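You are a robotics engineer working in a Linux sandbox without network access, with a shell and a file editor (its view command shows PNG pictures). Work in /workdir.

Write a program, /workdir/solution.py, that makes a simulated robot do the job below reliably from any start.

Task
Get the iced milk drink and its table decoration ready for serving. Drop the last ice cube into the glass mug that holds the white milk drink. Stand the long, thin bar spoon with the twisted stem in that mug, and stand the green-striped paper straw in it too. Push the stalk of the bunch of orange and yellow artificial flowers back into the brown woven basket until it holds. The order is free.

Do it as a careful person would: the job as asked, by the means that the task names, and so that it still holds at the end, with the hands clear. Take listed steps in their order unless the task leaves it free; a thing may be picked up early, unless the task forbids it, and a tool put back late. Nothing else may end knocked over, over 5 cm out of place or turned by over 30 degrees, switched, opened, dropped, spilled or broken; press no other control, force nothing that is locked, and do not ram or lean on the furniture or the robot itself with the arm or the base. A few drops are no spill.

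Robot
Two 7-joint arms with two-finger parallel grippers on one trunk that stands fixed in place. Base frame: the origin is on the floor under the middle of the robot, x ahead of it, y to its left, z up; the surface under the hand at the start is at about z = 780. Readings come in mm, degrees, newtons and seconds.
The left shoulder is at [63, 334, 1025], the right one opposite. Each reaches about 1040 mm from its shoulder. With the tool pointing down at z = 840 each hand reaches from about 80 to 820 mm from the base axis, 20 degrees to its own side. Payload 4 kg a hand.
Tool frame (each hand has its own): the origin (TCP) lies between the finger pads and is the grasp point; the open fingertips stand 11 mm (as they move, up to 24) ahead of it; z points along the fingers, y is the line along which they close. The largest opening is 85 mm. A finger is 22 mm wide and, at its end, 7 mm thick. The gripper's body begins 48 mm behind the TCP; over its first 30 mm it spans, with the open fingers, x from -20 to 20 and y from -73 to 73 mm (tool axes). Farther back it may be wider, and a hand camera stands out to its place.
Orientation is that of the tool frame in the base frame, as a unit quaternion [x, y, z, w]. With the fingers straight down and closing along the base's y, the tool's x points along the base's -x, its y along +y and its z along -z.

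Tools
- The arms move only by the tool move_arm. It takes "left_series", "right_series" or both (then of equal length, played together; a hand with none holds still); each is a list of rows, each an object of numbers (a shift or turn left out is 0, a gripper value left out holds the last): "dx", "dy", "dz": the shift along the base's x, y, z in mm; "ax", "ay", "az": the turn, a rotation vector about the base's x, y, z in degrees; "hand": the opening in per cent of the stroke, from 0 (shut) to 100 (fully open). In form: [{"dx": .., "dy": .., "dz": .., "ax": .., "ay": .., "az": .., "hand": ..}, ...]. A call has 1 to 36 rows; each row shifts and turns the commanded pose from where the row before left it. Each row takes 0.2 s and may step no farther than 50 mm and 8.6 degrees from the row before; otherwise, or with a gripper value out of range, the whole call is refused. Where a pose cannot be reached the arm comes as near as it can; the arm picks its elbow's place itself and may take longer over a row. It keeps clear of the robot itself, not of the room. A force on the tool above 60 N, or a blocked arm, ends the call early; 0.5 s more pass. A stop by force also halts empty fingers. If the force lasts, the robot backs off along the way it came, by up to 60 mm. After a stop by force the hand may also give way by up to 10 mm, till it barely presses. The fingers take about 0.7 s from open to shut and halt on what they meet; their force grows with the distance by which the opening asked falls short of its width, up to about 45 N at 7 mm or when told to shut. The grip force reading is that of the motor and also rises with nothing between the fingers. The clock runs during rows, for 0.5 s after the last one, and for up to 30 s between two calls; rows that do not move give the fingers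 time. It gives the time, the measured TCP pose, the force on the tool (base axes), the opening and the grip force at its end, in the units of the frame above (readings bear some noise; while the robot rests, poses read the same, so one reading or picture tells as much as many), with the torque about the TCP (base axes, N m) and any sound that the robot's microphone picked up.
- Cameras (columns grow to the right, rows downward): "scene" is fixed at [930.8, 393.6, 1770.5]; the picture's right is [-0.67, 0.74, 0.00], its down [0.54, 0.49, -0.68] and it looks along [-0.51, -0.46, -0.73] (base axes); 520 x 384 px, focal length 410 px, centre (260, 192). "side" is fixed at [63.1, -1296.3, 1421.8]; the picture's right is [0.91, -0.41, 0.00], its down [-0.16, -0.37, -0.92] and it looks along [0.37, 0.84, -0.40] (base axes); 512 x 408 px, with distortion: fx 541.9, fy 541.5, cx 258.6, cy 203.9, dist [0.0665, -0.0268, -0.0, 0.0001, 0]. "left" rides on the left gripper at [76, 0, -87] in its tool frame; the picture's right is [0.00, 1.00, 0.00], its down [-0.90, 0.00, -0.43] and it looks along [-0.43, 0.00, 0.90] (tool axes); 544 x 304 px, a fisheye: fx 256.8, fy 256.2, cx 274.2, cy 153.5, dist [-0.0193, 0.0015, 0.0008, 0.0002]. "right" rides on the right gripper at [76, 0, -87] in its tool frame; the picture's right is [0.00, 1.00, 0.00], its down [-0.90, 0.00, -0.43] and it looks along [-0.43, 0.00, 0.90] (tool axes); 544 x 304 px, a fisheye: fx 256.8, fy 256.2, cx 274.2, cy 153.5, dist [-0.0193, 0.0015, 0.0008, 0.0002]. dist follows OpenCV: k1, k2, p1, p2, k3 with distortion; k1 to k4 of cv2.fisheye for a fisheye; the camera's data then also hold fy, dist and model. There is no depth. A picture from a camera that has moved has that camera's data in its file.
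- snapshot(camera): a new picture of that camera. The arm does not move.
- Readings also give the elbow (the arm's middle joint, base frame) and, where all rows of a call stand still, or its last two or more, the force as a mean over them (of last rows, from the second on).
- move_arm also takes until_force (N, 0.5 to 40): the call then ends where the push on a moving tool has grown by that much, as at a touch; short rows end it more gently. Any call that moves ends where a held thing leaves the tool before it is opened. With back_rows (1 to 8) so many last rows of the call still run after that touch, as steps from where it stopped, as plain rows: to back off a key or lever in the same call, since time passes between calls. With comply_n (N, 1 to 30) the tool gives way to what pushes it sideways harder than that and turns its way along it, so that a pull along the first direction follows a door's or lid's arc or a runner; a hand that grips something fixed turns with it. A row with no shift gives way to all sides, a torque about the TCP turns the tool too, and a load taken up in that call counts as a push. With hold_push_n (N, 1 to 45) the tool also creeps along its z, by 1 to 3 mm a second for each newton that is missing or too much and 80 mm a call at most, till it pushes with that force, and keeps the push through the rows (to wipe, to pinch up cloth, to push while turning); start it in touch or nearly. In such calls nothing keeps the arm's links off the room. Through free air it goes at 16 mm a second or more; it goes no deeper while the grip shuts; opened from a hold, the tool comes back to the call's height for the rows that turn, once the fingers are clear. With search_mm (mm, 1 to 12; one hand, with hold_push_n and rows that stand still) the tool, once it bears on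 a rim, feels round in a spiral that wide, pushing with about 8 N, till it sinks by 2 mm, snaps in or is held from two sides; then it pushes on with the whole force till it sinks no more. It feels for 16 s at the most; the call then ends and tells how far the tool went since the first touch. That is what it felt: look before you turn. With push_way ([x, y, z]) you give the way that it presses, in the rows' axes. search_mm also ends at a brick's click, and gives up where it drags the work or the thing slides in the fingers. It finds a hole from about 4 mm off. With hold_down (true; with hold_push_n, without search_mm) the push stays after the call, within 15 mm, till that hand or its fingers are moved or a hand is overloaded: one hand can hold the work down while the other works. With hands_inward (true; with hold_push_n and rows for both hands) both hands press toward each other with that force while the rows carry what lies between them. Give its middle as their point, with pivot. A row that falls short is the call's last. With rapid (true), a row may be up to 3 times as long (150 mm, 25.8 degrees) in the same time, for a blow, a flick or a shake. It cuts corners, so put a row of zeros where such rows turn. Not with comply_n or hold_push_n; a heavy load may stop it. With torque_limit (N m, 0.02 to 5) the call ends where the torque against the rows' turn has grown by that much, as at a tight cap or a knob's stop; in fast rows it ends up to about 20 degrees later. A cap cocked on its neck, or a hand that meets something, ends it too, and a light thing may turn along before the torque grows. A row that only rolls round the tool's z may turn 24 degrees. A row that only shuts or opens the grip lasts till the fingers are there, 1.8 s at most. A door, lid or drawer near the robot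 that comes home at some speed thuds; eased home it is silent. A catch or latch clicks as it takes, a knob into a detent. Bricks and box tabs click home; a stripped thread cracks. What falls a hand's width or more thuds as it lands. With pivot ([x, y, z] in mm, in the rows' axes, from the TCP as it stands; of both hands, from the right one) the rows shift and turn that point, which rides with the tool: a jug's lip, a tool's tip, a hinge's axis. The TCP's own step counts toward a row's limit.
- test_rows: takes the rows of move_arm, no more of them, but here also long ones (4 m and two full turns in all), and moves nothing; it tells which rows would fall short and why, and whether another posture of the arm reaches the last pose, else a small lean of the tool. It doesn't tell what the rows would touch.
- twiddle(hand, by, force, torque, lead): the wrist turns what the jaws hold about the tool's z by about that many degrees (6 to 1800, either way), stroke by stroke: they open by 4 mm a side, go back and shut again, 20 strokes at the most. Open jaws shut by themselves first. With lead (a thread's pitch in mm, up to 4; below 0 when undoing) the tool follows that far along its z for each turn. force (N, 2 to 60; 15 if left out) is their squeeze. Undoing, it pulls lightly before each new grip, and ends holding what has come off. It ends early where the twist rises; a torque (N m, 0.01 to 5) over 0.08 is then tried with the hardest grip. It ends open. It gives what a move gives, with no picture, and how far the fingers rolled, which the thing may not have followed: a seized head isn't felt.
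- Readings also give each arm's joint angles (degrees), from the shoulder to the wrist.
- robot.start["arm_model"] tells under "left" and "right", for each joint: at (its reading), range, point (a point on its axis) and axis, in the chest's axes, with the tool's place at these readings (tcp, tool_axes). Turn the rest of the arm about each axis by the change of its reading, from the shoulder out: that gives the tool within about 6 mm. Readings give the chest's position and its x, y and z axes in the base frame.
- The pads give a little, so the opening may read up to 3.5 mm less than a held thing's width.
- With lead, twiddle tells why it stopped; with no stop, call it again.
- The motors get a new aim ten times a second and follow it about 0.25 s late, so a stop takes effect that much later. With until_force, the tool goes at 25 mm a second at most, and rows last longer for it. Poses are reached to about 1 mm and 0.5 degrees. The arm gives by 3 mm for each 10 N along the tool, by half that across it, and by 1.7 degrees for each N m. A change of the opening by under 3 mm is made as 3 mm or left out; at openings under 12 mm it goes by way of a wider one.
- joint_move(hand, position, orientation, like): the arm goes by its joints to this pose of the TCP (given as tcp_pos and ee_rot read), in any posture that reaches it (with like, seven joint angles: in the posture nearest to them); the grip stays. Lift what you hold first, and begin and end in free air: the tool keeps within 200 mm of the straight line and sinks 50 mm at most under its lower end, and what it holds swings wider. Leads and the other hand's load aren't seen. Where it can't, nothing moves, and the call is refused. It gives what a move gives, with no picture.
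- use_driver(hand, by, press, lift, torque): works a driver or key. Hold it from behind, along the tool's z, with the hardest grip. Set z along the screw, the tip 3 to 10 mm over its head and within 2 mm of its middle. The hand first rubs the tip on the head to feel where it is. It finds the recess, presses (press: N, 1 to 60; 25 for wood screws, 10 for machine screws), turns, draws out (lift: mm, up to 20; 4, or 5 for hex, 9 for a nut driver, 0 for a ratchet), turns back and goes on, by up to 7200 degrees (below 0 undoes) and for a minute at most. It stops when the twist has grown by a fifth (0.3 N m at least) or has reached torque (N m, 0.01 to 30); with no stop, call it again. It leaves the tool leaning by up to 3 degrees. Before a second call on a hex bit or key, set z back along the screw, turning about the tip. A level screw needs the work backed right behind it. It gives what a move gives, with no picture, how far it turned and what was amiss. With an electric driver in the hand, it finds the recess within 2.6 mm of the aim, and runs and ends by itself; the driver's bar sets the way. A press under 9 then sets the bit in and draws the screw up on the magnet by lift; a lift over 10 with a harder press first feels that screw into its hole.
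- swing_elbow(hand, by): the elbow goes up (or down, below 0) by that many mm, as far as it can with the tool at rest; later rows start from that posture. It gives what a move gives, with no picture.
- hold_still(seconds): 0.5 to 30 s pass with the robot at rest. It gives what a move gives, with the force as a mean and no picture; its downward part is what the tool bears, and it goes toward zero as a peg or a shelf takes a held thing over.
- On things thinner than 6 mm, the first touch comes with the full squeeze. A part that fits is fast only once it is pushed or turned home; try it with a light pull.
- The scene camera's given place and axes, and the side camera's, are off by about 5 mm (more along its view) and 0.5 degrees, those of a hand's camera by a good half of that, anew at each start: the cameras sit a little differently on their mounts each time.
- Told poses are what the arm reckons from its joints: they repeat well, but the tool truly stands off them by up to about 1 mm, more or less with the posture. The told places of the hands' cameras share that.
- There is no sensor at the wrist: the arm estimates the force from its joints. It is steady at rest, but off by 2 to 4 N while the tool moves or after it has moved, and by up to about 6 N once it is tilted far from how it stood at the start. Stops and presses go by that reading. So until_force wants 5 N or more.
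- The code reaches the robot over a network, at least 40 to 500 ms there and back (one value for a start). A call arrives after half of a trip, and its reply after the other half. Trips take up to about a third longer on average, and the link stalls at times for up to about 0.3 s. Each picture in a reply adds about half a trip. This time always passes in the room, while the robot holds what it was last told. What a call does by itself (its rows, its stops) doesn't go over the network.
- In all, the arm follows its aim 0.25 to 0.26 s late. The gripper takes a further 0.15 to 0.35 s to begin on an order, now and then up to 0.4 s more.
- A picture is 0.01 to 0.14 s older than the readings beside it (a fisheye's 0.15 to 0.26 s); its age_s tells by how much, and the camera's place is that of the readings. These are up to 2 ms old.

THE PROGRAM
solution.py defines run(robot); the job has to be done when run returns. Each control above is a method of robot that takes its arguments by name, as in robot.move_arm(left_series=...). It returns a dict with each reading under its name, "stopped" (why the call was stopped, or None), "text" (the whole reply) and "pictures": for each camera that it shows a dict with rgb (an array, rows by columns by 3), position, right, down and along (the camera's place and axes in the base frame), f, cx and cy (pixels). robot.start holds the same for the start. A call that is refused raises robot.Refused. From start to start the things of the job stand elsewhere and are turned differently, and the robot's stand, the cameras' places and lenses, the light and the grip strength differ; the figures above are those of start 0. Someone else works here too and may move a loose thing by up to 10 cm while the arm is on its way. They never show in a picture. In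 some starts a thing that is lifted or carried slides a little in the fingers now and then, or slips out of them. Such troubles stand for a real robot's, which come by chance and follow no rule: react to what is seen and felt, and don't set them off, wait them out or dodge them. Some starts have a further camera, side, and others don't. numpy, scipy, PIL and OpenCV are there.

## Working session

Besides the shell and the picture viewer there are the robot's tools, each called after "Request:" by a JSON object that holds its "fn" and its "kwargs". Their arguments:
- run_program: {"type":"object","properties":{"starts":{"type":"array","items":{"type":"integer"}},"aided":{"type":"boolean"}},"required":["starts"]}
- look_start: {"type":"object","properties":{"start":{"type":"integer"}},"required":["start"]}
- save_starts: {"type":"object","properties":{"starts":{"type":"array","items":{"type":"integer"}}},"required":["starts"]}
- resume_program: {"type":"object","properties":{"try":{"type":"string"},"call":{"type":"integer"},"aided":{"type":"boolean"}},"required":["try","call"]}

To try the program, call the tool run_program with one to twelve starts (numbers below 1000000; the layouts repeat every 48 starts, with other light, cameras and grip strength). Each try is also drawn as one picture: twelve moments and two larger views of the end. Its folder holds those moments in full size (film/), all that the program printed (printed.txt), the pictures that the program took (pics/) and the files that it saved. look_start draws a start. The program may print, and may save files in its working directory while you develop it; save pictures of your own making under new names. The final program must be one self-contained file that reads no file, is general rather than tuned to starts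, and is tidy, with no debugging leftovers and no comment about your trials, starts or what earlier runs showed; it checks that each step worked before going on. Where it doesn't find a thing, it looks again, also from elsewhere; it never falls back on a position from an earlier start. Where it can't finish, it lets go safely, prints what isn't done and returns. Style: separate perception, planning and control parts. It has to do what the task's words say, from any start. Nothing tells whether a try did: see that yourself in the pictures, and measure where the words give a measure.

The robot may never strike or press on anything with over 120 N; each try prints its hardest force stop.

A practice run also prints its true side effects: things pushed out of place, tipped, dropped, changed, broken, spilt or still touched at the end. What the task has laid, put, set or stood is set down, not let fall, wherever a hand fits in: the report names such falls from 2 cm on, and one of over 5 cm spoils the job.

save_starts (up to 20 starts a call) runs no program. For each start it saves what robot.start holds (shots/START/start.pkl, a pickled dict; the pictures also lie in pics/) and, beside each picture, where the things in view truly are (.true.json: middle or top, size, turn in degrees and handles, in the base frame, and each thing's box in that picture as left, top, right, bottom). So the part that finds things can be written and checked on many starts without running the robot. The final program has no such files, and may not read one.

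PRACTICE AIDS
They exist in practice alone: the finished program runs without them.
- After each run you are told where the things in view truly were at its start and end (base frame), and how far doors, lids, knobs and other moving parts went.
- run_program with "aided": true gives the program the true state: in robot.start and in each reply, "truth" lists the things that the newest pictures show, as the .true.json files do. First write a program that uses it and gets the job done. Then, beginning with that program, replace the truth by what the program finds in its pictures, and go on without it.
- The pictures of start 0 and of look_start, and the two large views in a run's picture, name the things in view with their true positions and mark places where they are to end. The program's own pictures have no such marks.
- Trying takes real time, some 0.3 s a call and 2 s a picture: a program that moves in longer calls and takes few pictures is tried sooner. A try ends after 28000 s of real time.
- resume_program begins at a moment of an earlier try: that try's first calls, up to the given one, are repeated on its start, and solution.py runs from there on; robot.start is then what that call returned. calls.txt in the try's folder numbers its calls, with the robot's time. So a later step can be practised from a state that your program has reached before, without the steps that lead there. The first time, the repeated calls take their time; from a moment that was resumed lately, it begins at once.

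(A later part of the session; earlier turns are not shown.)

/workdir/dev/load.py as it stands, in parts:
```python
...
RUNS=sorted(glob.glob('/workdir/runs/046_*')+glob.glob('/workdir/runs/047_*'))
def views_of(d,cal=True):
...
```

```bash
cd /workdir && cat src/c_plan.py src/c_task.py
```

```text
# ======================================================================================
# Planning
# ======================================================================================

class Arm:
    """Kinematics of one arm; every method takes many postures at once."""

    def __init__(self, model, chest, chest_axes):
        self.at = np.radians(model["at"])
        self.low, self.high = np.array(model["range"]).T
        self.points = np.array(model["point"] + [model["tcp"]]) @ chest_axes + chest
        self.axes = unit(np.array(model["axis"]) @ chest_axes)
        self.tool = (np.array(model["tool_axes"]) @ chest_axes).T
        self.skews = [np.cross(np.eye(3), axis) for axis in self.axes]
        self.shoulder = self.points[1]

    def chain(self, q):
        """Places of the joints and the TCP, the joints' axes, and the tool's orientation."""
        q = np.radians(np.atleast_2d(q)) - self.at
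        sines, versines = np.sin(q)[..., None, None], 1 - np.cos(q)[..., None, None]
        rotation, points, axes = np.eye(3), [np.tile(self.points[0], (len(q), 1))], []
        for j, skew in enumerate(self.skews):
            rotation = rotation @ (np.eye(3) + sines[:, j] * skew + versines[:, j] * (skew @ skew))
            axes.append(rotation @ self.axes[j])
            points.append(points[-1] + rotation @ (self.points[j + 1] - self.points[j]))
        return np.stack(points, 1), np.stack(axes, 1), rotation @ self.tool

    def pose(self, q):
        points, _, tool = self.chain(q)
        return Pose(points[0, -1], tool[0])

    def solve(self, p, R, q, rounds, margin):
        """Least joint motion from each posture to its pose, and whether the pose was reached."""
        for i in range(rounds + 1):
            points, axes, tool = self.chain(q)
            twist = Rotation.from_matrix(R @ tool.transpose(0, 2, 1)).as_rotvec()
            miss = np.hstack([(p - points[:, -1]) / 300, twist])
            if i == rounds:
                return q, norm(miss) < 0.004
            jacobian_t = np.concatenate([np.cross(axes, points[:, -1:] - points[:, :-1]) / 300, axes], 2)
            damping = (1e-4 + 0.05 * norm(miss) ** 2)[:, None, None] * np.eye(6)
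            step = jacobian_t @ np.linalg.solve(jacobian_t.transpose(0, 2, 1) @ jacobian_t + damping, miss[..., None])
            q = np.clip(q + np.degrees(step[..., 0]), self.low + margin, self.high - margin)

    def slack(self, q):
        """Distance to the nearest joint limit, or to a straight elbow."""
        return np.minimum(np.minimum(q - self.low, self.high - q).min(-1), np.abs(q[..., 3]) - 8)


def hand_balls(opening):
    """Balls (x, y, z, radius in tool axes) that cover the hand, its camera and the wrist."""
    side = opening / 2
    pairs = [(0, side + 3, 11, 12), (0, side + 6, -10, 14), (0, side + 12, -32, 22), (0, side / 3 + 41, -64, 23),
             (58, 28, -160, 24)]
    singles = [(0, 0, -80, 40), (0, 0, -120, 44), (0, 0, -165, 48), (0, 0, -215, 48), (0, 0, -265, 48),
               (84, 0, -100, 23), (55, 0, -118, 16), (-42, 0, -105, 27)]
    return np.array(pairs + [(x, -y, z, r) for x, y, z, r in pairs] + singles, float)


def rod_balls(a, b, radius):
    """Balls along the line from a to b."""
    count = max(2, math.ceil(norm(np.subtract(b, a)) / max(radius, 15)) + 1)
    return np.column_stack([np.linspace(a, b, count), np.full(count, radius)])


@dataclass
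class Room:
    """What one arm has to keep clear of, and what it carries. Only a cruising arm keeps clear of its target."""
    other_arm: np.ndarray
    things: np.ndarray
    target: np.ndarray
    load: np.ndarray
    opening: float


class Planner:
    """Chooses postures and finds ways between them."""

    CRUISE = TABLE + 160
    UNSEEN = TABLE + 80
    STAND = TABLE - 35
    CEILING = TABLE + 680
    FARTHEST = 1060.0
    LINK_RADIUS = 55.0
    POST_RADIUS = 35.0
    WEIGHTS = np.array([1.0, 1.0, 0.7, 0.7, 0.6, 0.6, 0.5])

    def __init__(self, start):
        chest, axes = np.array(start["chest position"]), np.array(start["chest axes"])
        self.arms = {hand: Arm(start["arm_model"][hand], chest, axes) for hand in HANDS}
        self.random = np.random.default_rng(0)

    def balls(self, hand, q, opening=85.0, load=NOTHING):
        """Centres and radii of the balls of the links, the hand and the load, and how many are of the links."""
        points, _, tool = self.arms[hand].chain(q)
        shoulder, elbow, wrist = points[:, 1:2], points[:, 3:4], points[:, 5:6]
        links = np.concatenate([shoulder + (elbow - shoulder) * np.linspace(0, 1, 7)[:, None],
                                elbow + (wrist - elbow) * np.linspace(0.2, 1, 5)[:, None]], 1)
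        local = np.vstack([hand_balls(opening), load])
        carried = local[:, :3] @ tool.transpose(0, 2, 1) + points[:, -1:]
        radii = np.concatenate([np.full(links.shape[1], self.LINK_RADIUS), local[:, 3]])
        return np.concatenate([links, carried], 1), radii, links.shape[1]

    def column(self, hand):
        shoulder = self.arms[hand].shoulder
        return rod_balls(at_height(shoulder, self.STAND), shoulder, self.LINK_RADIUS)

    def whole_arm(self, hand, q, opening=85.0, load=NOTHING):
        centres, radii, _ = self.balls(hand, q, opening, load)
        return np.vstack([np.column_stack([centres[0], radii]), self.column(hand)])

    def gap(self, hand, q, room, cruising):
        """Least free space of each posture; only a cruising hand has to stay above all that stands on the table."""
        centres, radii, links = self.balls(hand, q, room.opening, room.load)
        lowest, over_table = centres[..., 2] - radii, centres[..., 0] + radii > 200
        floor = np.full(len(radii), self.CRUISE if cruising else self.UNSEEN)
        if not cruising:
            floor[links:] = np.where(np.vstack([hand_balls(0), room.load])[:, 2] > -200, -np.inf, self.UNSEEN - 20)

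        def apart(part, balls):
            if not len(balls):
                return np.full(len(centres), np.inf)
            offsets = centres[:, part, None] - balls[..., :3]
            return (norm(offsets) - radii[part, None] - balls[..., 3]).min((1, 2))

        upper_arm = np.concatenate([centres[:, None, :6], np.full((len(centres), 1, 6, 1), self.LINK_RADIUS)], -1)
        return np.min([(lowest - np.where(over_table, floor, self.STAND + 20)).min(1),
                       self.CEILING - centres[:, links, 2],
                       (self.FARTHEST - centres[..., 0] - radii).min(1) + (0 if cruising else 100),
                       (norm(centres[..., :2]) - radii - self.POST_RADIUS).min(1) - 25,
                       apart(slice(None), room.other_arm) - (30 if cruising else 5),
                       (apart(slice(None), np.vstack([room.things, room.target])) if cruising
                        else apart(slice(len(radii) - len(room.load)), room.things) / 2),
                       apart(slice(links - 2, None), self.column(hand)) - 20,
                       apart(slice(links, None), upper_arm) - 15], 0)

    def follow(self, hand, q, paths, room):
        """Least joint slack and least free space when each posture is led along its list of poses by rows."""
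        arm, length = self.arms[hand], max(map(len, paths))
        slack, gap = arm.slack(q), np.full(len(q), np.inf)
        for i in range(length):
            poses = [path[min(i, len(path) - 1)] for path in paths]
            q, reached = arm.solve(np.array([s.p for s in poses]), np.array([s.R for s in poses]), q, 4, 0)
            slack = np.where(reached, np.minimum(slack, arm.slack(q)), -1)
            gap = np.minimum(gap, self.gap(hand, q, room, False))
        return q, slack, gap

    def choose(self, hand, q_now, options, room, tries=600):
        """Ranks (option, posture) pairs. An option is (cost, poses): the arm cruises to the first pose and goes
        through the others by rows."""
        arm = self.arms[hand]
        each = max(6, tries // len(options))
        index = np.repeat(np.arange(len(options)), each)
        seeds = self.random.uniform(arm.low + 15, arm.high - 15, (len(index), 7))
        seeds[::each] = q_now
        seeds[1::each] = q_now + self.random.normal(0, 25, (len(options), 7))
        first = [poses[0] for _, poses in options]
        q, reached = arm.solve(np.array([s.p for s in first])[index], np.array([s.R for s in first])[index],
                               seeds, 30, 4)
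        q, index = q[reached], index[reached]
        if len(q):
            clear = self.gap(hand, q, room, True) > 0
            q, index = q[clear], index[clear]
        if not len(q):
            return []
        paths = {i: self.rows_of(options[i][1]) for i in set(index)}
        _, slack, gap = self.follow(hand, q, [paths[i] for i in index], room)
        elbow = arm.chain(q)[0][:, 3, 2]
        cost = (np.array([options[i][0] for i in index]) + 0.25 * norm((q - q_now) * self.WEIGHTS)
                + 4 * np.maximum(0, 18 - slack) + 3 * np.maximum(0, 25 - gap) + 0.1 * np.maximum(0, 1200 - elbow))
        return [(index[k], q[k], cost[k]) for k in np.argsort(cost) if slack[k] > 2 and gap[k] > 0]

    @staticmethod
    def rows_of(poses):
        return poses[:1] + [step for a, b in zip(poses, poses[1:]) for step in a.steps_to(b, 30, 8)]

    def route(self, hand, start, goal, room):
        """Postures between which the joints can turn evenly without touching anything, or None."""
        arm = self.arms[hand]
        least = min(0.0, self.gap(hand, start, room, True)[0] - 1)

        def free(a, b):
            count = int(np.abs(b - a).max() / 3) + 2
            return self.gap(hand, np.linspace(a, b, count), room, True).min() >= least

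        if free(start, goal):
            return [start, goal]
        trees = [[start], [goal]]
        parents = [[None], [None]]

        def grow(side, target):
            near = int(np.argmin(norm((np.array(trees[side]) - target) * self.WEIGHTS)))
            way = target - trees[side][near]
            new = trees[side][near] + way * min(1, 40 / max(norm(way), 1e-6))
            if not free(trees[side][near], new):
                return None
            trees[side].append(new)
            parents[side].append(near)
            return new

        def branch(side):
            nodes, i = [], len(trees[side]) - 1
            while i is not None:
                nodes.append(trees[side][i])
                i = parents[side][i]
            return nodes

        for i in range(400):
            target = start + (goal - start) * self.random.random() + self.random.normal(0, 20 + i / 5, 7)
            new = grow(i % 2, np.clip(target, arm.low + 5, arm.high - 5))
            met = new
            while met is not None:
                met = grow(1 - i % 2, new)
                if met is not None and np.allclose(met, new):
                    return self.shortened(branch(0)[::-1] + branch(1)[1:], free)
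        return None

    @staticmethod
    def shortened(path, free):
        short, i = [path[0]], 0
        while i < len(path) - 1:
            i = next(j for j in range(len(path) - 1, i, -1) if j == i + 1 or free(path[i], path[j]))
            short.append(path[i])
        return short

    def hops(self, hand, path):
        """Cuts a route into pieces over which the tool stays near its straight line."""
        arm, cut = self.arms[hand], []

        def split(a, b):
            track = arm.chain(np.linspace(a, b, 9))[0][:, -1]
            if np.abs(b - a).max() > 60 or norm(track - np.linspace(track[0], track[-1], 9)).max() > 35:
                split(a, (a + b) / 2)
                split((a + b) / 2, b)
            else:
                cut.append(b)

        for a, b in zip(path, path[1:]):
            split(a, b)
        return cut


ICE_OPENING, ICE_DEPTH = 45.0, 14.0
STICK_OPENING, STICK_DEPTH, STICK_LEAN = 28.0, 21.3, 22.0
STICK_HOLD = {"straw": 168.0, "spoon": 212.0}
STALK_OPENING, STALK_DEPTH, STALK_HOLD, STALK_SLANT, STALK_LEAN = 22.0, 19.0, 39.0, 15.0, 10.0
CROWN_OPENING, CROWN_DEPTH = 56.0, 18.0


def side_of(hand):
    return 1 if hand == "left" else -1


def shape_of(name, pose):
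    """Balls that cover a thing."""
    if name == "mug":
        balls = np.array([[0, 0, -35, 57], [0, 0, -95, 57]], float)
    elif name == "basket":
        balls = np.array([[*(heading(azimuth) * 25), 32] for azimuth in range(0, 360, 45)], float)
    elif name == "bunch":
        balls = np.vstack([BLOOMS, [0, 0, 100, 35]])
    elif name in STICK_LENGTH:
        balls = rod_balls([0, 0, 0], [0, 0, STICK_LENGTH[name]], 8)
    else:
        balls = np.array([[0, 0, 0, 15]], float)
    return np.column_stack([pose.to_room(balls[:, :3]), balls[:, 3]])


def rest_poses(hand):
    side = side_of(hand)
    return [(0, [Pose(np.array([330, 500 * side, TABLE + 370]), frame(-UP, heading(azimuth)))])
            for azimuth in range(0, 360, 90)]


def survey_poses(hand):
    """Poses from which one hand's camera sees its half of the table, each turned another way."""
    side = side_of(hand)
    spots = [(430, 380, 450, 75), (760, 260, 450, 0), (430, 160, 450, -75), (450, 290, 310, 180)]
    eyes = [(np.array([x, y * side, TABLE + height]), heading(top * side)) for x, y, height, top in spots]
    return [Pose.looking(eye, eye - UP, top) for eye, top in eyes]


def watch_poses(target, azimuths, rises, distance, rolls=(0, 180)):
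    """Options that aim a hand's camera at the target; the first of the rises is the best."""
    return [(abs(rise - rises[0]), [Pose.looking(target + heading(azimuth, rise) * distance, target,
                                                 turn(heading(azimuth, rise), roll) @ heading(azimuth, rise + 90))])
            for azimuth in azimuths for rise in rises for roll in rolls]


def ice_grasps(ice, bowl):
    """Options (hover, near, grip, lifted) that take the cube by two faces, clear of the bowl's wall."""
    options = []
    for quarter in range(4):
        azimuth = azimuth_of(ice.R[:, 0]) + 90 * quarter
        cramped = 0 if bowl is None else abs((ice.p - bowl.p) @ heading(azimuth + 90))
        for tilt in (0, 12, 24, 34):
            for top in (1, -1):
                R = frame(heading(azimuth, tilt - 90), top * heading(azimuth))
                grip = Pose.placing([0, 0, ICE_DEPTH], ice.p + UP * (3 + tilt / 12), R)
                hover = grip.shifted(-grip.z * 60 + UP * 135)
                options.append((tilt + 8 * cramped, [hover, grip.shifted(-grip.z * 60), grip, grip.shifted(UP * 175)]))
    return options


def ice_drops(mug, held):
    """Options (hover, release) that hold the cube a little below the mug's rim."""
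    return [(2 * tilt, [Pose.placing(held.p, mug.p + UP * height, frame(heading(azimuth, tilt - 90), heading(azimuth)))
                        for height in (85, -25)])
            for azimuth in range(0, 360, 30) for tilt in (0, 8, -8)]


def stick_grasps(name, stick):
    """Options (hover, near, grip, lifted) that pinch a lying stick near its upper end."""
    options = []
    for end in [stick] + ([reversed_stick(name, stick)] if name == "straw" else []):
        spot = end.to_room([0, 0, STICK_HOLD[name]])
        for top, tilt, roll in itertools.product((1, -1), (0, 10, -10), (0, 5, -5)):
            R = frame(-UP, top * end.z) @ turn([0, 1, 0], tilt) @ turn([1, 0, 0], roll)
            grip = Pose.placing([0, 0, STICK_DEPTH], spot + UP * (abs(tilt) / 6 + abs(roll) / 12), R)
            options.append((35 * (1 - top) + 12 * abs(tilt) + 10 * abs(roll),
                            [grip.shifted(UP * 195), grip.shifted(UP * 55), grip, grip.shifted(UP * 205)]))
    return options


def reversed_stick(name, stick):
    return Pose(stick.to_room([0, 0, STICK_LENGTH[name]]), stick.R * [1, -1, -1])


def stick_entry(mug, held, azimuth, neighbour):
    """Poses (hover, in the mouth, on the bottom, back, away) that stand a held stick in the mug, leaning to azimuth.
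    It passes above a neighbour that already stands there, on the side of that one's foot."""
    ahead, aside = heading(azimuth), heading(azimuth + 90)
    aside = aside * (0 if neighbour is None else -14 * np.sign(neighbour.z @ aside))
    R = frame(heading(azimuth, 90 - STICK_LEAN), ahead) @ frame(held.z, UP).T
    feet = [mug.p + aside / 2 - ahead * 5 + UP * 45, mug.p + aside - ahead * 14 - UP * 45,
            at_height(mug.p + aside - ahead * 22, MUG_FLOOR + 1)]
    poses = [Pose.placing(held.p, foot, R) for foot in feet]
    return poses + [poses[-1].shifted(-poses[-1].z * 70 + UP * 15), poses[-1].shifted(-poses[-1].z * 70 + UP * 90)]


def stick_entries(mug, held, shoulder, neighbour):
    """Options that let a first stick lean well to one side of the arm, and a second one across the first."""
    best = azimuth_of(mug.p - shoulder) + 55
    options = []
    for azimuth in range(-180, 180, 12):
        if neighbour is None:
            cost = angle_between(heading(azimuth), heading(best))
        else:
            cost = 2 * abs(angle_between(heading(azimuth), at_height(neighbour.z, 0)) - 85)
        if cost < 100:
            options.append((cost, stick_entry(mug, held, azimuth, neighbour)))
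    return options


def stalk_grasps(bunch):
    """Options (hover, near, grip, lifted) that take the stalk crosswise, with the camera toward the blooms."""
    options = []
    for around in range(-180, 180, 10):
        out = bunch.R @ heading(around)
        R = frame(-turn(np.cross(out, bunch.z), STALK_SLANT) @ out, bunch.z)
        grip = Pose.placing([0, 0, STALK_DEPTH], bunch.to_room([0, 0, STALK_HOLD]), R)
        near = grip.shifted(-50 * unit(0.5 * bunch.z - 0.86 * out))
        if grip.z[2] < -0.5:
            options.append((abs(around + 60) / 3, [near.shifted(UP * 160), near, grip, grip.shifted(UP * 200)]))
    return options


def stalk_entry(hole, held, azimuth, ahead, height, lean=STALK_LEAN):
    """The pose that holds the stalk, leaning to azimuth, with its tip so far ahead of and above the hole."""
    R = frame(heading(azimuth, 90 - lean), heading(azimuth)) @ frame(held.z, UP).T
    return Pose.placing(held.p, hole + heading(azimuth) * ahead + UP * height, R)


def crown_grasps(bunch):
    """Options (hover, near, pinch) that take the topmost berry ball of a bunch that stands up."""
    options = []
    for azimuth, pitch, roll in itertools.product(range(-180, 180, 12), (88, 70, 55, 45, 36), (0, 20, -20)):
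        R = frame(heading(azimuth, -pitch), heading(azimuth, 90 - pitch)) @ turn(UP, roll)
        pinch = Pose.placing([0, 0, CROWN_DEPTH], bunch.to_room(CROWN), R)
        awkward = abs((azimuth_of(R[:, 1] @ bunch.R) + 35) % 180 - 90)
        if roll == 0 or pitch < 60:
            options.append(((88 - pitch) / 2 + max(0, awkward - 25) + abs(roll),
                            [pinch.shifted(-pinch.z * 90 + UP * 25), pinch.shifted(-pinch.z * 50), pinch]))
    return options
```

```bash
cd /workdir && cat src/d_control.py src/e_job.py dev/devtools.py dev/load.py dev/ev.py dev/evall.sh
```

```text
# ======================================================================================
# Control
# ======================================================================================

class Robot:
    """Moves the arms, keeps the latest readings and knows what each hand carries."""

    STROKE = 85.0

    def __init__(self, robot):
        self.robot = robot
        self.reading = robot.start
        self.planner = Planner(robot.start)
        self.aim = {hand: self.pose(hand) for hand in HANDS}
        self.load = {hand: NOTHING for hand in HANDS}
        self.mount = {hand: np.zeros(6) for hand in HANDS}

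    def pose(self, hand):
        rotation = Rotation.from_quat(self.reading[hand + "_ee_rot"]).as_matrix()
        return Pose(np.array(self.reading[hand + "_tcp_pos"]), rotation)

    def joints(self, hand):
        return np.array(self.reading[hand + "_joint angles"])

    def width(self, hand):
        return self.reading[hand + "_width"]

    def squeeze(self, hand):
        return self.reading[hand + "_grip_force"]

    def heard(self, sound):
        return any(line.startswith("heard") and sound in line for line in self.reading["text"].splitlines())

    def view(self, hand, tag=""):
        self.reading = self.robot.hold_still(seconds=0.5)
        reply = self.robot.snapshot(camera=hand)
        view = View(reply["pictures"][hand], self.pose(hand), self.width(hand), self.mount[hand])
        record(self, view, reply, hand, tag)  # DEV
        return view

    def room(self, hand, things, target):
        other = other_hand(hand)
        arm = self.planner.whole_arm(other, self.joints(other), self.width(other), self.load[other])
        return Room(arm, things, target, self.load[hand], self.width(hand))

    def take(self, hand, reply):
        """Keeps the readings of a call that moved a hand; gives the reason if it was stopped."""
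        self.reading = reply
        if reply["stopped"]:
            self.aim[hand] = self.pose(hand)
            if "left the tool" in reply["stopped"]:
                raise Trouble(f"a thing slipped out of the {hand} hand")
        return reply["stopped"]

    def send(self, hand, rows, **options):
        reply = self.robot.move_arm(**{hand + "_series": rows}, **options)
        trace("rows", hand, len(rows), options, reply)  # DEV
        return self.take(hand, reply)

    def feel(self, hand, *goals, step=30.0, **options):
        """Leads the tool through the poses by rows; gives the reason if it was stopped."""
        poses = [self.aim[hand]]
        for goal in goals:
            poses += poses[-1].steps_to(goal, step, min(8.0, step / 3))
        rows = []
        for a, b in zip(poses, poses[1:]):
            values = np.concatenate([b.p - a.p, Rotation.from_matrix(b.R @ a.R.T).as_rotvec(degrees=True)])
            rows.append(dict(zip(("dx", "dy", "dz", "ax", "ay", "az"), map(float, values))))
        for first in range(0, len(rows), 36):
            stopped = self.send(hand, rows[first:first + 36], **options)
            if stopped:
                return stopped
        self.aim[hand] = poses[-1]
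        return None

    def move(self, hand, *goals, **options):
        """Leads the tool through the poses by rows, where nothing should be in its way."""
        stopped = self.feel(hand, *goals, **options)
        if stopped:
            raise Trouble(f"the {hand} hand did not get through: {stopped}")

    def grip(self, hand, opening):
        self.send(hand, [{"hand": float(np.clip(100 * opening / self.STROKE, 0, 100))}])
        return self.width(hand)

    def hop(self, hand, q):
        """Goes to a nearby posture by the joints, or by rows where that is refused; tells whether it got there."""
        goal = self.planner.arms[hand].pose(q)
        try:
            reply = self.robot.joint_move(hand=hand, position=goal.p.tolist(), like=q.tolist(),
                                          orientation=Rotation.from_matrix(goal.R).as_quat().tolist())
        except self.robot.Refused:
            trace("refused")  # DEV
            self.feel(hand, goal)
        else:
            trace("hop", hand, "", "", reply)  # DEV
            self.aim[hand] = goal
            self.take(hand, reply)
        return np.abs(self.joints(hand) - q).max() < 20 and norm(self.pose(hand).p - goal.p) < 10

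    def travel(self, hand, options, things, target=NOTHING):
        """Cruises to the first pose of the best option that can be reached, and gives that option's poses."""
        for attempt in range(4):
            room = self.room(hand, things, target)
            ranked = self.planner.choose(hand, self.joints(hand), options, room, 600 * (attempt + 1))
            trace("ranked", hand, len(options), [(int(i), round(c)) for i, _, c in ranked[:4]])  # DEV
            for index, posture, _ in ranked[:5]:
                path = self.planner.route(hand, self.joints(hand), posture, room)
                if path is None:
                    continue
                if all(self.hop(hand, q) for q in self.planner.hops(hand, path)):
                    return options[index][1]
                break
        raise Unreachable(f"the {hand} arm finds no way to where it is needed")


# ======================================================================================
# The job
# ======================================================================================

class Job:
    """Carries out the four steps, checks each, and tries again where one fails."""

    ATTEMPTS = 5

    def __init__(self, robot):
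        self.bot = Robot(robot)
        self.places = {}
        self.taken_at = {}
        self.steps = {"ice": self.serve_ice, "bunch": self.plant_bunch,
                      "straw": lambda: self.stand_stick("straw"), "spoon": lambda: self.stand_stick("spoon")}

    def run(self):
        for hand in HANDS:
            self.bot.grip(hand, 85)
            self.rest(hand)
        for hand in HANDS:
            self.survey(hand)
        for name, step in self.steps.items():
            for _ in range(self.ATTEMPTS):
                try:
                    step()
                    break
                except Trouble as trouble:
                    print(f"{name}: {trouble}")
                    self.recover()
            else:
                print("Not done:", name)

    def obstacles(self, *but):
        shapes = [shape_of(name, pose) for name, pose in self.places.items() if name not in but + ("bowl",)]
        return np.vstack([NOTHING] + shapes)

    def travel(self, hand, options, target=None):
        """Takes the hand to the first pose of the best option; the later poses may come close to the target."""
        shape = shape_of(target, self.places[target]) if target else NOTHING
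        return self.bot.travel(hand, options, self.obstacles(target), shape)

    def rest(self, hand):
        self.travel(hand, rest_poses(hand))

    def survey(self, hand):
        views = []
        for pose in survey_poses(hand):
            self.travel(hand, [(0, [pose])])
            views.append(self.bot.view(hand, "survey"))
        self.rest(hand)
        for name in ("mug", "basket", "bunch", "ice", "bowl", "straw", "spoon"):
            seen = find(name, views, None)
            if seen is not None:
                self.places[name] = seen

    def whereabouts(self, name):
        for hand in ("right", "left"):
            if name not in self.places:
                self.survey(hand)
        if name not in self.places:
            raise Trouble(f"the {name} is nowhere to be seen")
        return self.places[name]

    def look(self, hand, name, tag=""):
        """Looks for a thing where it was; gives how it has moved since."""
        before = self.places.pop(name)
        seen = find(name, [self.bot.view(hand, tag + " " + name)], before)
        if seen is None:
            raise Trouble(f"the {name} is no longer where it was")
        self.places[name] = seen
        return seen * before.inverse()

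    def close_in(self, hand, name, options_for, opening):
        """Leads the open hand to the near pose of an option, following the thing, and gives the poses beyond."""
        bot = self.bot
        bot.grip(hand, opening)
        for _ in range(4):
            poses = self.travel(hand, options_for(self.whereabouts(name)), name)
            for stage in (0, 1):
                bot.move(hand, poses[stage], step=25)
                change = self.look(hand, name, ("hover", "near")[stage])
                if norm((change * poses[2]).p - poses[2].p) > 20 or angle_between(change.R[:, 0], [1, 0, 0]) > 12:
                    bot.move(hand, poses[0])
                    break
                poses = [change * pose for pose in poses]
            else:
                return poses[1:]
        raise Trouble(f"the {name} does not stay in one place")

    def pick(self, hand, name, options_for, opening, closing, widths):
        """Takes a thing and lifts it; gives its pose in the hand."""
        bot = self.bot
        near, grip, lifted = self.close_in(hand, name, options_for, opening)
        bot.move(hand, near)
        bot.move(hand, grip, step=5, until_force=12)
        bot.view(hand, "at " + name)  # DEV
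        width = bot.grip(hand, closing)
        if not widths[0] < width < widths[1]:
            bot.grip(hand, opening)
            bot.move(hand, near)
            raise Trouble(f"the fingers shut to {width:.1f} mm, which is not the {name}")
        held = grip.inverse() * self.places.pop(name)
        if name == "straw" and abs(held.p[0]) < STICK_LENGTH[name] / 2:
            held = reversed_stick(name, held)
        self.taken_at[hand] = grip, opening
        bot.load[hand] = shape_of(name, held)
        bot.view(hand, "shut " + name)  # DEV
        bot.move(hand, lifted, step=12)
        bot.view(hand, "up " + name)  # DEV
        return held

    def let_go(self, hand, opening):
        self.bot.load[hand] = NOTHING
        self.taken_at.pop(hand, None)
        self.bot.grip(hand, opening)

    def recover(self):
        bot = self.bot
        for hand in HANDS:
            bot.view(hand, "recover")  # DEV
            self.let_go(hand, max(bot.width(hand), 30))
            bot.feel(hand, bot.aim[hand].shifted(UP * max(0, TABLE + 260 - bot.aim[hand].p[2])))
        for hand in HANDS:
            bot.grip(hand, 85)
            self.rest(hand)

    def serve_ice(self):
        bot, hand = self.bot, "right"
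        held = self.pick(hand, "ice", lambda ice: ice_grasps(ice, self.places.get("bowl")), ICE_OPENING, 0, (18, 38))
        for _ in range(4):
            hover, release = self.travel(hand, ice_drops(self.whereabouts("mug"), held), "mug")
            change = self.look(hand, "mug", "hover")
            if norm((change * release).p - release.p) < 20:
                break
        bot.move(hand, change * hover)
        bot.move(hand, change * release, step=5, until_force=8)
        bot.view(hand, "release ice")  # DEV
        self.let_go(hand, bot.width(hand) + 9)
        bot.move(hand, (change * hover).shifted(UP * 40))
        bot.view(hand, "check ice")

    def plant_bunch(self):
        bot, holder, helper = self.bot, "left", "right"
        self.rest(helper)
        bot.grip(holder, 85)
        bunch = self.whereabouts("bunch")
        for side in (125, -125):
            target = bunch.to_room([0, 0, 60])
            azimuths = [azimuth_of(bunch.z) + side + extra for extra in (0, 15, -15)]
            self.travel(holder, watch_poses(target, azimuths, (58, 66), 290, range(0, 360, 90)))
            self.look(holder, "bunch", "side")
        held = self.pick(holder, "bunch", stalk_grasps, STALK_OPENING, 0, (5, 12))

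        bot.grip(helper, CROWN_OPENING)
        hole = self.whereabouts("basket").p
        self.travel(helper, watch_poses(hole, range(0, 360, 45), (85, 70), 260))
        self.look(helper, "basket", "above")
        self.rest(helper)
        hole = self.places["basket"].p
        toward = azimuth_of(hole - bot.planner.arms[holder].shoulder)
        options = [(4 * abs(extra + 20), [stalk_entry(hole, held, toward + extra, ahead, height)
                                     for ahead, height in ((-20, 125), (0, 40), (3, -10))])
                   for extra in range(-40, 41, 5)]
        poses = self.travel(holder, options, "basket")
        azimuth = azimuth_of((poses[0] * held).z)
        bot.view(holder, "hover hole")
        bot.move(holder, poses[1], step=15)
        bot.view(holder, "slit 40")
        held = true_held(bot, held)  # DEV
        hole = true_hole(bot)  # DEV

        def entry(ahead, height, lean=STALK_LEAN):
            return stalk_entry(hole, held, azimuth, ahead, height, lean)

        bot.move(holder, entry(8, 15), step=8)
        bot.view(holder, "slit 15")
        for aside in (0, 2.5, -2.5, 5, -5):
            hole = true_hole(bot) + heading(azimuth + 90) * aside  # DEV
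            bot.move(holder, entry(-3.5, 6), step=6)
            bot.move(holder, entry(-3.5, -4), step=2)
            bot.move(holder, entry(3.5, -4), step=1)
            bot.move(holder, entry(2.5, -9), step=2)
            bot.view(holder, "entered")
            short = bot.pose(holder).p[2] - entry(2.5, -9).p[2]
            if short > 1.5: print("short", round(short, 1), bot.reading["left_wrist_force"])  # DEV
            if short < 3.5:
                break
            bot.move(holder, entry(2.5, 8), step=4)
        else:
            raise Trouble("the stalk does not find the hole")

        bot.move(holder, entry(2.5, -5.5, 4), step=3)
        self.places["bunch"] = bot.pose(holder) * held
        bot.load[holder] = NOTHING
        near, pinch = self.close_in(helper, "bunch", crown_grasps, CROWN_OPENING)
        bot.move(helper, near)
        bot.move(helper, pinch, step=5, until_force=10)
        bot.view(helper, "at crown")  # DEV
        width = bot.grip(helper, 0)
        bot.view(helper, "shut crown")  # DEV
        if width < 12:
            raise Trouble("the fingers missed the berry ball")
        self.let_go(holder, STALK_OPENING)
        bot.view(holder, "opened")  # DEV
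        bot.move(holder, bot.aim[holder].shifted(-bot.aim[holder].z * 140), step=15)
        bot.view(holder, "backed")
        bunch = self.places["bunch"]
        upright = pinch.turned(swing(bunch.z, UP), bunch.p)
        bot.move(helper, upright, step=5)
        bot.feel(helper, upright.shifted(-UP * 45), step=5, until_force=8)
        slid = upright.p[2] - bot.pose(helper).p[2]
        for k in range(6):
            stopped = bot.feel(helper, bot.aim[helper].shifted(-UP * 10), step=3)
            if stopped or bot.heard("snap") or bot.reading[helper + "_wrist_force"][2] > 48:
                break
        print("crown", width, "tilt", round(angle_between(pinch.z, -UP)), "slid", round(slid), round(upright.p[2] - bot.pose(helper).p[2]), k, bot.heard("snap"), bot.reading[helper + "_wrist_force"][2])  # DEV
        bot.feel(helper, bot.pose(helper).shifted(UP * 1), step=10)
        bot.view(holder, "pressed")
        bot.grip(helper, width + 12)
        bot.move(helper, bot.aim[helper].shifted(-bot.aim[helper].z * 60), step=10)
        bot.move(helper, bot.aim[helper].shifted(UP * 80))
        bot.view(holder, "check bunch")
        bot.view(helper, "check bunch")
        self.places["bunch"] = bunch.turned(swing(bunch.z, UP), bunch.p).shifted(-UP * 32)
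        bot.move(holder, bot.aim[holder].shifted(UP * 130))
        self.rest(holder)

    def stand_stick(self, name):
        bot, hand, watcher = self.bot, "right", "left"
        closing, widths = (4.1, (4.4, 8)) if name == "straw" else (0, (2, 9))
        held = self.pick(hand, name, lambda stick: stick_grasps(name, stick), STICK_OPENING, closing, widths)
        mug = self.whereabouts("mug")
        neighbour = self.places["straw"] if name == "spoon" else None
        poses = self.travel(hand, stick_entries(mug, held, bot.planner.arms[hand].shoulder, neighbour), "mug")
        azimuth = azimuth_of((poses[0] * held).z)
        bot.grip(watcher, 85)
        azimuths = [azimuth + side * off for side in (1, -1) for off in (60, 75, 90, 105)]
        self.travel(watcher, watch_poses(mug.p + UP * 60, azimuths, (35, 45, 25), 330))
        self.look(watcher, "mug", "watch " + name)
        held = true_stick(bot, name, held)  # DEV
        hover, mouth, bottom, back, away = stick_entry(self.places["mug"], held, azimuth, neighbour)
        bot.move(hand, hover, step=15)
        bot.move(hand, mouth, step=5, until_force=6)
        bot.view(watcher, "mouth " + name)
        bot.feel(hand, bottom, step=5, until_force=5)
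        self.places[name] = bot.aim[hand] * held
        bot.view(watcher, "bottom " + name)
        self.let_go(hand, 20)
        bot.move(hand, back, away, step=15)
        bot.view(watcher, "check " + name)
        bot.view(hand, "check " + name)
        self.rest(watcher)


def run(robot):
    try:  # DEV
        Job(robot).run()
    finally:  # DEV
        save_log()  # DEV
import pickle, time, os
LOG=[]; TRACE=open('trace.txt','w') if not os.getcwd().endswith('workdir') else open('/dev/null','w')
def trace(*a):
    if a and isinstance(a[-1],dict) and 'clock' in a[-1]:
        r=a[-1]; h=a[1]
        extra=[l for l in r['text'].split('\n') if not l.startswith(('left_','right_','chest','clock','left joints','right joints'))]
        print(f"[{r['clock']:.1f}]",*[x for x in a[:-1] if x not in ('',{})],'p',r[h+'_tcp_pos'],'q',[round(x) for x in r[h+'_joint angles']],'F',r[h+'_wrist_force'],'w',r[h+'_width'],r[h+'_grip_force'],*extra,file=TRACE)
    else: print('   ',*a,file=TRACE)
    TRACE.flush()
def truth(r):
    T={}
    for x in r.get('truth',[]):
        if 'centre' in x: T[x['name']]=x
        else: T[x['name']+'_top']=x
    return T
def record(bot,view,reply,hand,tag):
    view.truth=truth(reply); bot.last=view; trace('view',len(LOG),hand,tag)
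    LOG.append(dict(tag=tag,hand=hand,picture=reply['pictures'][hand],tool=(view.tool.p,view.tool.R),opening=view.opening,truth=view.truth,mount=bot.mount[hand].copy(),
       reading={k:v for k,v in bot.reading.items() if k not in ('text','truth','pictures')}))
def save_log(): pickle.dump(LOG,open('log.pkl','wb'))
def variant():
    n=int(open('/workdir/tmp/variant').read()); open('/workdir/tmp/variant','w').write(str(n+1)); return n
NAMES={'ice':'ice cube','mug':'glass mug_top','basket':'woven flower basket','bunch':'artificial flower bunch','straw':'paper straw','spoon':'bar spoon','bowl':'glass ice bowl'}
FC=np.array([11.2,10.8,75.])
def flower_near(t,guess):
    """pose of the bunch that agrees with centre, yaw, tilt, nearest to the guess"""
    def pose(x): return Rotation.from_rotvec(x).as_matrix()@guess.R
    def res(x):
        R=pose(x); ax=R@turn(UP,102.5)[:,0]
        return np.r_[(azimuth_of(ax)-t['yaw']+180)%360-180,angle_between(R[:,2],UP)-t['tilt'],np.degrees(x)*.2]
    R=pose(optimize.least_squares(res,np.zeros(3)+1e-4).x)
    return Pose(np.array(t['centre'])-R@FC,R)
def flower_rest(t):
    c=np.array(t['centre']); best=None
    for up in np.arange(-180,180,1.):
        a=heading(0,90-t['tilt']); u0=unit(UP-a*(UP@a)); u=turn(a,-up)@u0; F=np.column_stack([u,np.cross(a,u),a])
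        x=turn(a,102.5)@u; y=np.cross(a,x); ext=(133*abs(x[2])+173*abs(y[2])+150*a[2])/2
        e=abs(784+(F@FC)[2]-c[2])+0.3*abs(ext-(t['foot_top_z'][1]-c[2]))+(0 if -70<up<15 else .7)
        if best is None or e<best[0]: best=(e,up,turn(UP,t['yaw']-azimuth_of(x))@F)
    return Pose(c-best[2]@FC,best[2])
def true_pose(name,T,near=None):
    t=T.get(NAMES[name])
    if t is None: return None
    if name=='mug': return Pose(at_height(t['top'],MUG_RIM))
    c=np.array(t['centre'],float)
    if name=='basket': return Pose(at_height(c,FOAM_LEVEL))
    if name=='bowl': return Pose(at_height(c,BOWL_RIM))
    if name=='ice':
        y=t['yaw']
        if near is not None: y0=azimuth_of(near.R[:,0]); y=y0+(y-y0+45)%90-45
        return Pose(c,turn(UP,y))
    if name=='bunch':
        if c[2]>875 and near is not None: return flower_near(t,near)
        return flower_rest(t)
    d=-heading(t['yaw'])
    if name=='straw' and near is not None and d@near.z<0: d=-d
    return Pose(at_height(c,783)-d*STICK_LENGTH[name]/2,frame(d,UP))
def true_find(name,views,near):
    for v in views[::-1]:
        p=true_pose(name,v.truth,near)
        if p is not None: return p
    if name=='mug' and near is not None: print('mug not in truth'); return near
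def true_hole(bot): return true_pose('basket',bot.last.truth).p if NAMES['basket'] in bot.last.truth else bot.lasthole
def true_held(bot,held):
    P=bot.pose('left'); t=bot.last.truth.get(NAMES['bunch'])
    new=P.inverse()*flower_near(t,P*held)
    if norm(new.p-held.p)>2.5: print('held bunch',(new.p-held.p).round(1),round(angle_between(new.z,held.z),1))
    return Pose(new.p*[1,0,1],frame(new.z*[1,0,1],new.R[:,0]))
def true_stick(bot,name,held):
    P=bot.pose('right'); t=bot.last.truth[NAMES[name]]; L=STICK_LENGTH[name]; W=P*held
    z=heading(azimuth_of(W.z),t['tilt'] if name=='spoon' else 90-angle_between(W.z,UP)); new=P.inverse()*Pose(np.array(t['centre'])-z*L/2,frame(z,W.R[:,0]))
    d=(np.array(t['centre'])-W.to_room([0,0,L/2]))@P.R
    if norm(d)>3.5: print('held',name,d.round(0),t['tilt'],t['yaw'])
    return Pose(new.p*[1,0,1],frame(new.z*[1,0,1],new.R[:,0])) if name=='spoon' else held
import glob,sys
sys.path.insert(0,'/workdir/dev')
for f in sorted(glob.glob('/workdir/src/*.py')): exec(compile(open(f).read(),f,'exec'))
exec(open('/workdir/dev/devtools.py').read())
np.set_printoptions(precision=3,suppress=True,linewidth=200)
def start(n): return pickle.load(open(f'/workdir/shots/{n}/start.pkl','rb'))

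from mont import mont
RUNS=sorted(glob.glob('/workdir/runs/046_*')+glob.glob('/workdir/runs/047_*'))
def views_of(d,cal=True):
    out=[]; M={h:Mounting() for h in HANDS}
    for k,e in enumerate(pickle.load(open(d+'/log.pkl','rb'))):
        v=View(e['picture'],Pose(*e['tool']),e['opening'],M[e['hand']])
        v.tag,v.hand,v.truth,v.k,v.reading=e['tag'],e['hand'],e['truth'],k,e['reading']; out.append(v)
    if cal:
        f=d+'/cal.pkl'
        if not os.path.exists(f):
            for h in HANDS: calibrate([v for v in out if v.hand==h and v.tag=='survey'][:4])
            pickle.dump({h:(M[h].error,M[h].cast) for h in HANDS},open(f,'wb'))
        for h,(e,c) in pickle.load(open(f,'rb')).items(): M[h].error,M[h].cast=e,c
    return out
def show(ims,cols,scale=1,lab=None):
    if os.path.exists('/workdir/tmp/m.png'): os.remove('/workdir/tmp/m.png')
    mont([np.ascontiguousarray(i if i.ndim==3 else np.dstack([i]*3)).astype(np.uint8) for i in ims],'/workdir/tmp/m.png',cols,scale,lab)
"""ev.py name mode [runs]: detector against truth"""
exec(open('/workdir/dev/load.py').read())
name,mode=sys.argv[1:3]
runs=[d for d in RUNS if len(sys.argv)<4 or any(x in d for x in sys.argv[3].split(','))]
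F={'mug':find_mug,'basket':find_basket,'ice':find_ice,'straw':lambda v,n:find_stick('straw',v,n),'spoon':lambda v,n:find_stick('spoon',v,n)}
if 'find_bunch' in globals(): F['bunch']=find_bunch
if name in STICK_LENGTH and mode!='x': F[name]=lambda v,n:find_stick(name,v,None if n is None else n.shifted(np.array([30,30,0.])) if os.environ.get('W') else n)
mid=lambda P: P.to_room([0,0,STICK_LENGTH.get(name,0)/2])
for d in runs:
    V=views_of(d); out=[]
    sets=[[v for v in V if v.hand==h and v.tag=='survey'][:4] for h in HANDS] if mode=='survey' else [V[:8]] if mode=='both' else [[v] for v in V if any(t in v.tag for t in mode.split(','))][:4]
    for S in sets:
        T=true_find(name,S,None) if any(NAMES[name] in v.truth for v in S) else None
        if T is None and mode!='survey': T=true_find(name,V[:S[0].k+1],None)
        t=time.time(); best_fit.fits=[]
        got=F[name](S,None if mode in('survey','both') else T) if name!='bowl' else find_bowl(S,true_find('ice',V[:8],None))
        fits=best_fit.fits; s=f'{S[0].k}:'
        good=[f for f in fits if T is not None and norm((mid(f[1])-mid(T))[:2])<12 and (name not in('spoon','bunch') or f[1].z@T.z>0)]
        bad=[f for f in fits if not any(f is g for g in good)]
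        if good:
            P=good[0][1]; e=(mid(P)-mid(T)); a=(azimuth_of(P.R[:,0])-azimuth_of(T.R[:,0])+45)%90-45
            if name in STICK_LENGTH: e=(e@T.R)[[1,2]]; a=(azimuth_of(P.z)-azimuth_of(T.z)+90)%180-90
            s+=f'{good[0][0]:.2f} {e[0]:.1f},{e[1]:.1f}'+(f' a{a:.1f}' if name in('ice','straw','spoon','bunch') else '')
        else: s+='none' if T is not None and max(v.sample(mid(T)[None],v.light)[0][0] for v in S)>.5 else 'hid'
        if bad: s+=f' /{bad[0][0]:.2f}'+(f'@{mid(bad[0][1])[0]:.0f},{mid(bad[0][1])[1]:.0f}' if bad[0][0]>.2 else '')
        out.append(s)
    print(d[-3:],' | '.join(out))
f(){ echo "$*: $(python dev/ev.py "$@" | grep : | sed 's/ a[-0-9.]*//g' | tr '\n' ';' | cut -c1-1700)"; }
"$@"
```

```bash
cd /workdir && cat dev/showlog.py dev/mont.py tmp/c15.py; ls runs | tail -30; python - <<'E'
exec(open('/workdir/dev/load.py').read())
V=views_of(RUNS[0])
print([(v.k,v.hand[0],v.tag) for v in V])
E
```

```text
"""showlog.py RUN 'tag,tag|idx' cols scale [gamma]"""
import pickle,sys,glob
sys.path.insert(0,'dev')
from mont import mont
import numpy as np
ims=[];lab=[]
for run in sys.argv[1].split(','):
    d=sorted(glob.glob(f'runs/{run}'))[0]; L=pickle.load(open(d+'/log.pkl','rb'))
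    g=float(sys.argv[5]) if len(sys.argv)>5 else 1
    for k,e in enumerate(L):
        if any((t.isdigit() and int(t)==k) or (not t.isdigit() and t in e['tag']) for t in sys.argv[2].split(',')):
            ims.append(((e['picture']['rgb']/255.)**g*255).astype(np.uint8)); lab.append(f"{d[5:]} {k} {e['hand']} {e['tag']}")
mont(ims,'tmp/m.png',int(sys.argv[3]),float(sys.argv[4]),lab)
import sys, numpy as np
from PIL import Image, ImageDraw
def mont(files, out, cols=3, scale=1.0, labels=None):
    ims=[Image.open(f).convert('RGB') if isinstance(f,str) else Image.fromarray(f) for f in files]
    ims=[im.resize((int(im.width*scale),int(im.height*scale)),Image.LANCZOS) for im in ims]
    w=max(i.width for i in ims); h=max(i.height for i in ims)
    rows=(len(ims)+cols-1)//cols
    M=Image.new('RGB',(w*cols,h*rows))
    for k,im in enumerate(ims):
        if labels: ImageDraw.Draw(im).text((3,3),str(labels[k]),fill=(255,255,0))
        M.paste(im,((k%cols)*w,(k//cols)*h))
    M.save(out)
if __name__=='__main__':
    mont(sys.argv[4:],sys.argv[1],int(sys.argv[2]),float(sys.argv[3]),[a.split('/')[-1] for a in sys.argv[4:]])
exec(open('dev/load.py').read())
ims=[]
for d,tags in ((RUNS[3],('side bunch','check bunch')),(RUNS[9],('side bunch','near bunch')),(RUNS[13],('hover bunch','check bunch')),(RUNS[12],('hover bunch',))):
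    for v in [v for v in views_of(d) if v.tag in tags][-3:]:
        T=v.truth.get(NAMES['bunch']); c=v.project(T['centre']).round().astype(int); c=np.clip(c,[125,110],[544-125,304-110]); sl=np.s_[c[1]-110:c[1]+110,c[0]-125:c[0]+125]
        m=v.orange[...,None]*[255,90,0]+v.yellow[...,None]*[255,255,0]+v.leaf[...,None]*[0,170,60]+(1-v.clear[...,None])*[0,0,90]
        ims+=[v.rgb[sl],np.clip(m,0,255)[sl]]
show(ims,6)
032_start1
033_start1
034_start1
035_start1
036_start1
037_start1
038_start1
039_start1
040_start1
041_start1
042_start1
043_start1
044_start1
045_start1
046_start13
046_start2
047_start100
047_start101
047_start102
047_start103
047_start104
047_start105
047_start106
047_start107
047_start108
047_start109
047_start110
047_start111
048_start101
048_start103
[(0, 'l', 'survey'), (1, 'l', 'survey'), (2, 'l', 'survey'), (3, 'l', 'survey'), (4, 'r', 'survey'), (5, 'r', 'survey'), (6, 'r', 'survey'), (7, 'r', 'survey'), (8, 'r', 'hover ice'), (9, 'r', 'near ice'), (10, 'r', 'hover ice'), (11, 'r', 'near ice'), (12, 'r', 'at ice'), (13, 'r', 'shut ice'), (14, 'l', 'recover'), (15, 'r', 'recover'), (16, 'r', 'survey'), (17, 'r', 'survey'), (18, 'r', 'survey'), (19, 'r', 'survey'), (20, 'r', 'hover ice'), (21, 'r', 'near ice'), (22, 'r', 'at ice'), (23, 'r', 'shut ice'), (24, 'r', 'up ice'), (25, 'r', 'hover mug'), (26, 'r', 'release ice'), (27, 'r', 'check ice'), (28, 'l', 'side bunch'), (29, 'l', 'side bunch'), (30, 'l', 'hover bunch'), (31, 'l', 'near bunch'), (32, 'l', 'at bunch'), (33, 'l', 'shut bunch'), (34, 'l', 'up bunch'), (35, 'r', 'above basket'), (36, 'l', 'hover hole'), (37, 'l', 'slit 40'), (38, 'l', 'slit 15'), (39, 'l', 'entered'), (40, 'r', 'hover bunch'), (41, 'r', 'near bunch'), (42, 'r', 'at crown'), (43, 'l', 'backed'), (44, 'l', 'pressed'), (45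, 'l', 'check bunch'), (46, 'r', 'check bunch'), (47, 'r', 'hover straw'), (48, 'r', 'near straw'), (49, 'r', 'at straw'), (50, 'r', 'shut straw'), (51, 'r', 'up straw'), (52, 'l', 'watch straw mug'), (53, 'l', 'mouth straw'), (54, 'l', 'bottom straw'), (55, 'l', 'check straw'), (56, 'r', 'check straw'), (57, 'r', 'hover spoon'), (58, 'r', 'near spoon'), (59, 'r', 'at spoon'), (60, 'r', 'shut spoon'), (61, 'r', 'up spoon'), (62, 'l', 'watch spoon mug'), (63, 'l', 'mouth spoon'), (64, 'l', 'bottom spoon'), (65, 'l', 'check spoon'), (66, 'r', 'check spoon')]
```

```bash
cd /workdir && python dev/showlog.py '047_start103' "side bunch,hover bunch,near bunch,at bunch,up bunch,hover hole,slit,entered,at crown,check bunch" 4 0.85
```

```text
(no output)
```

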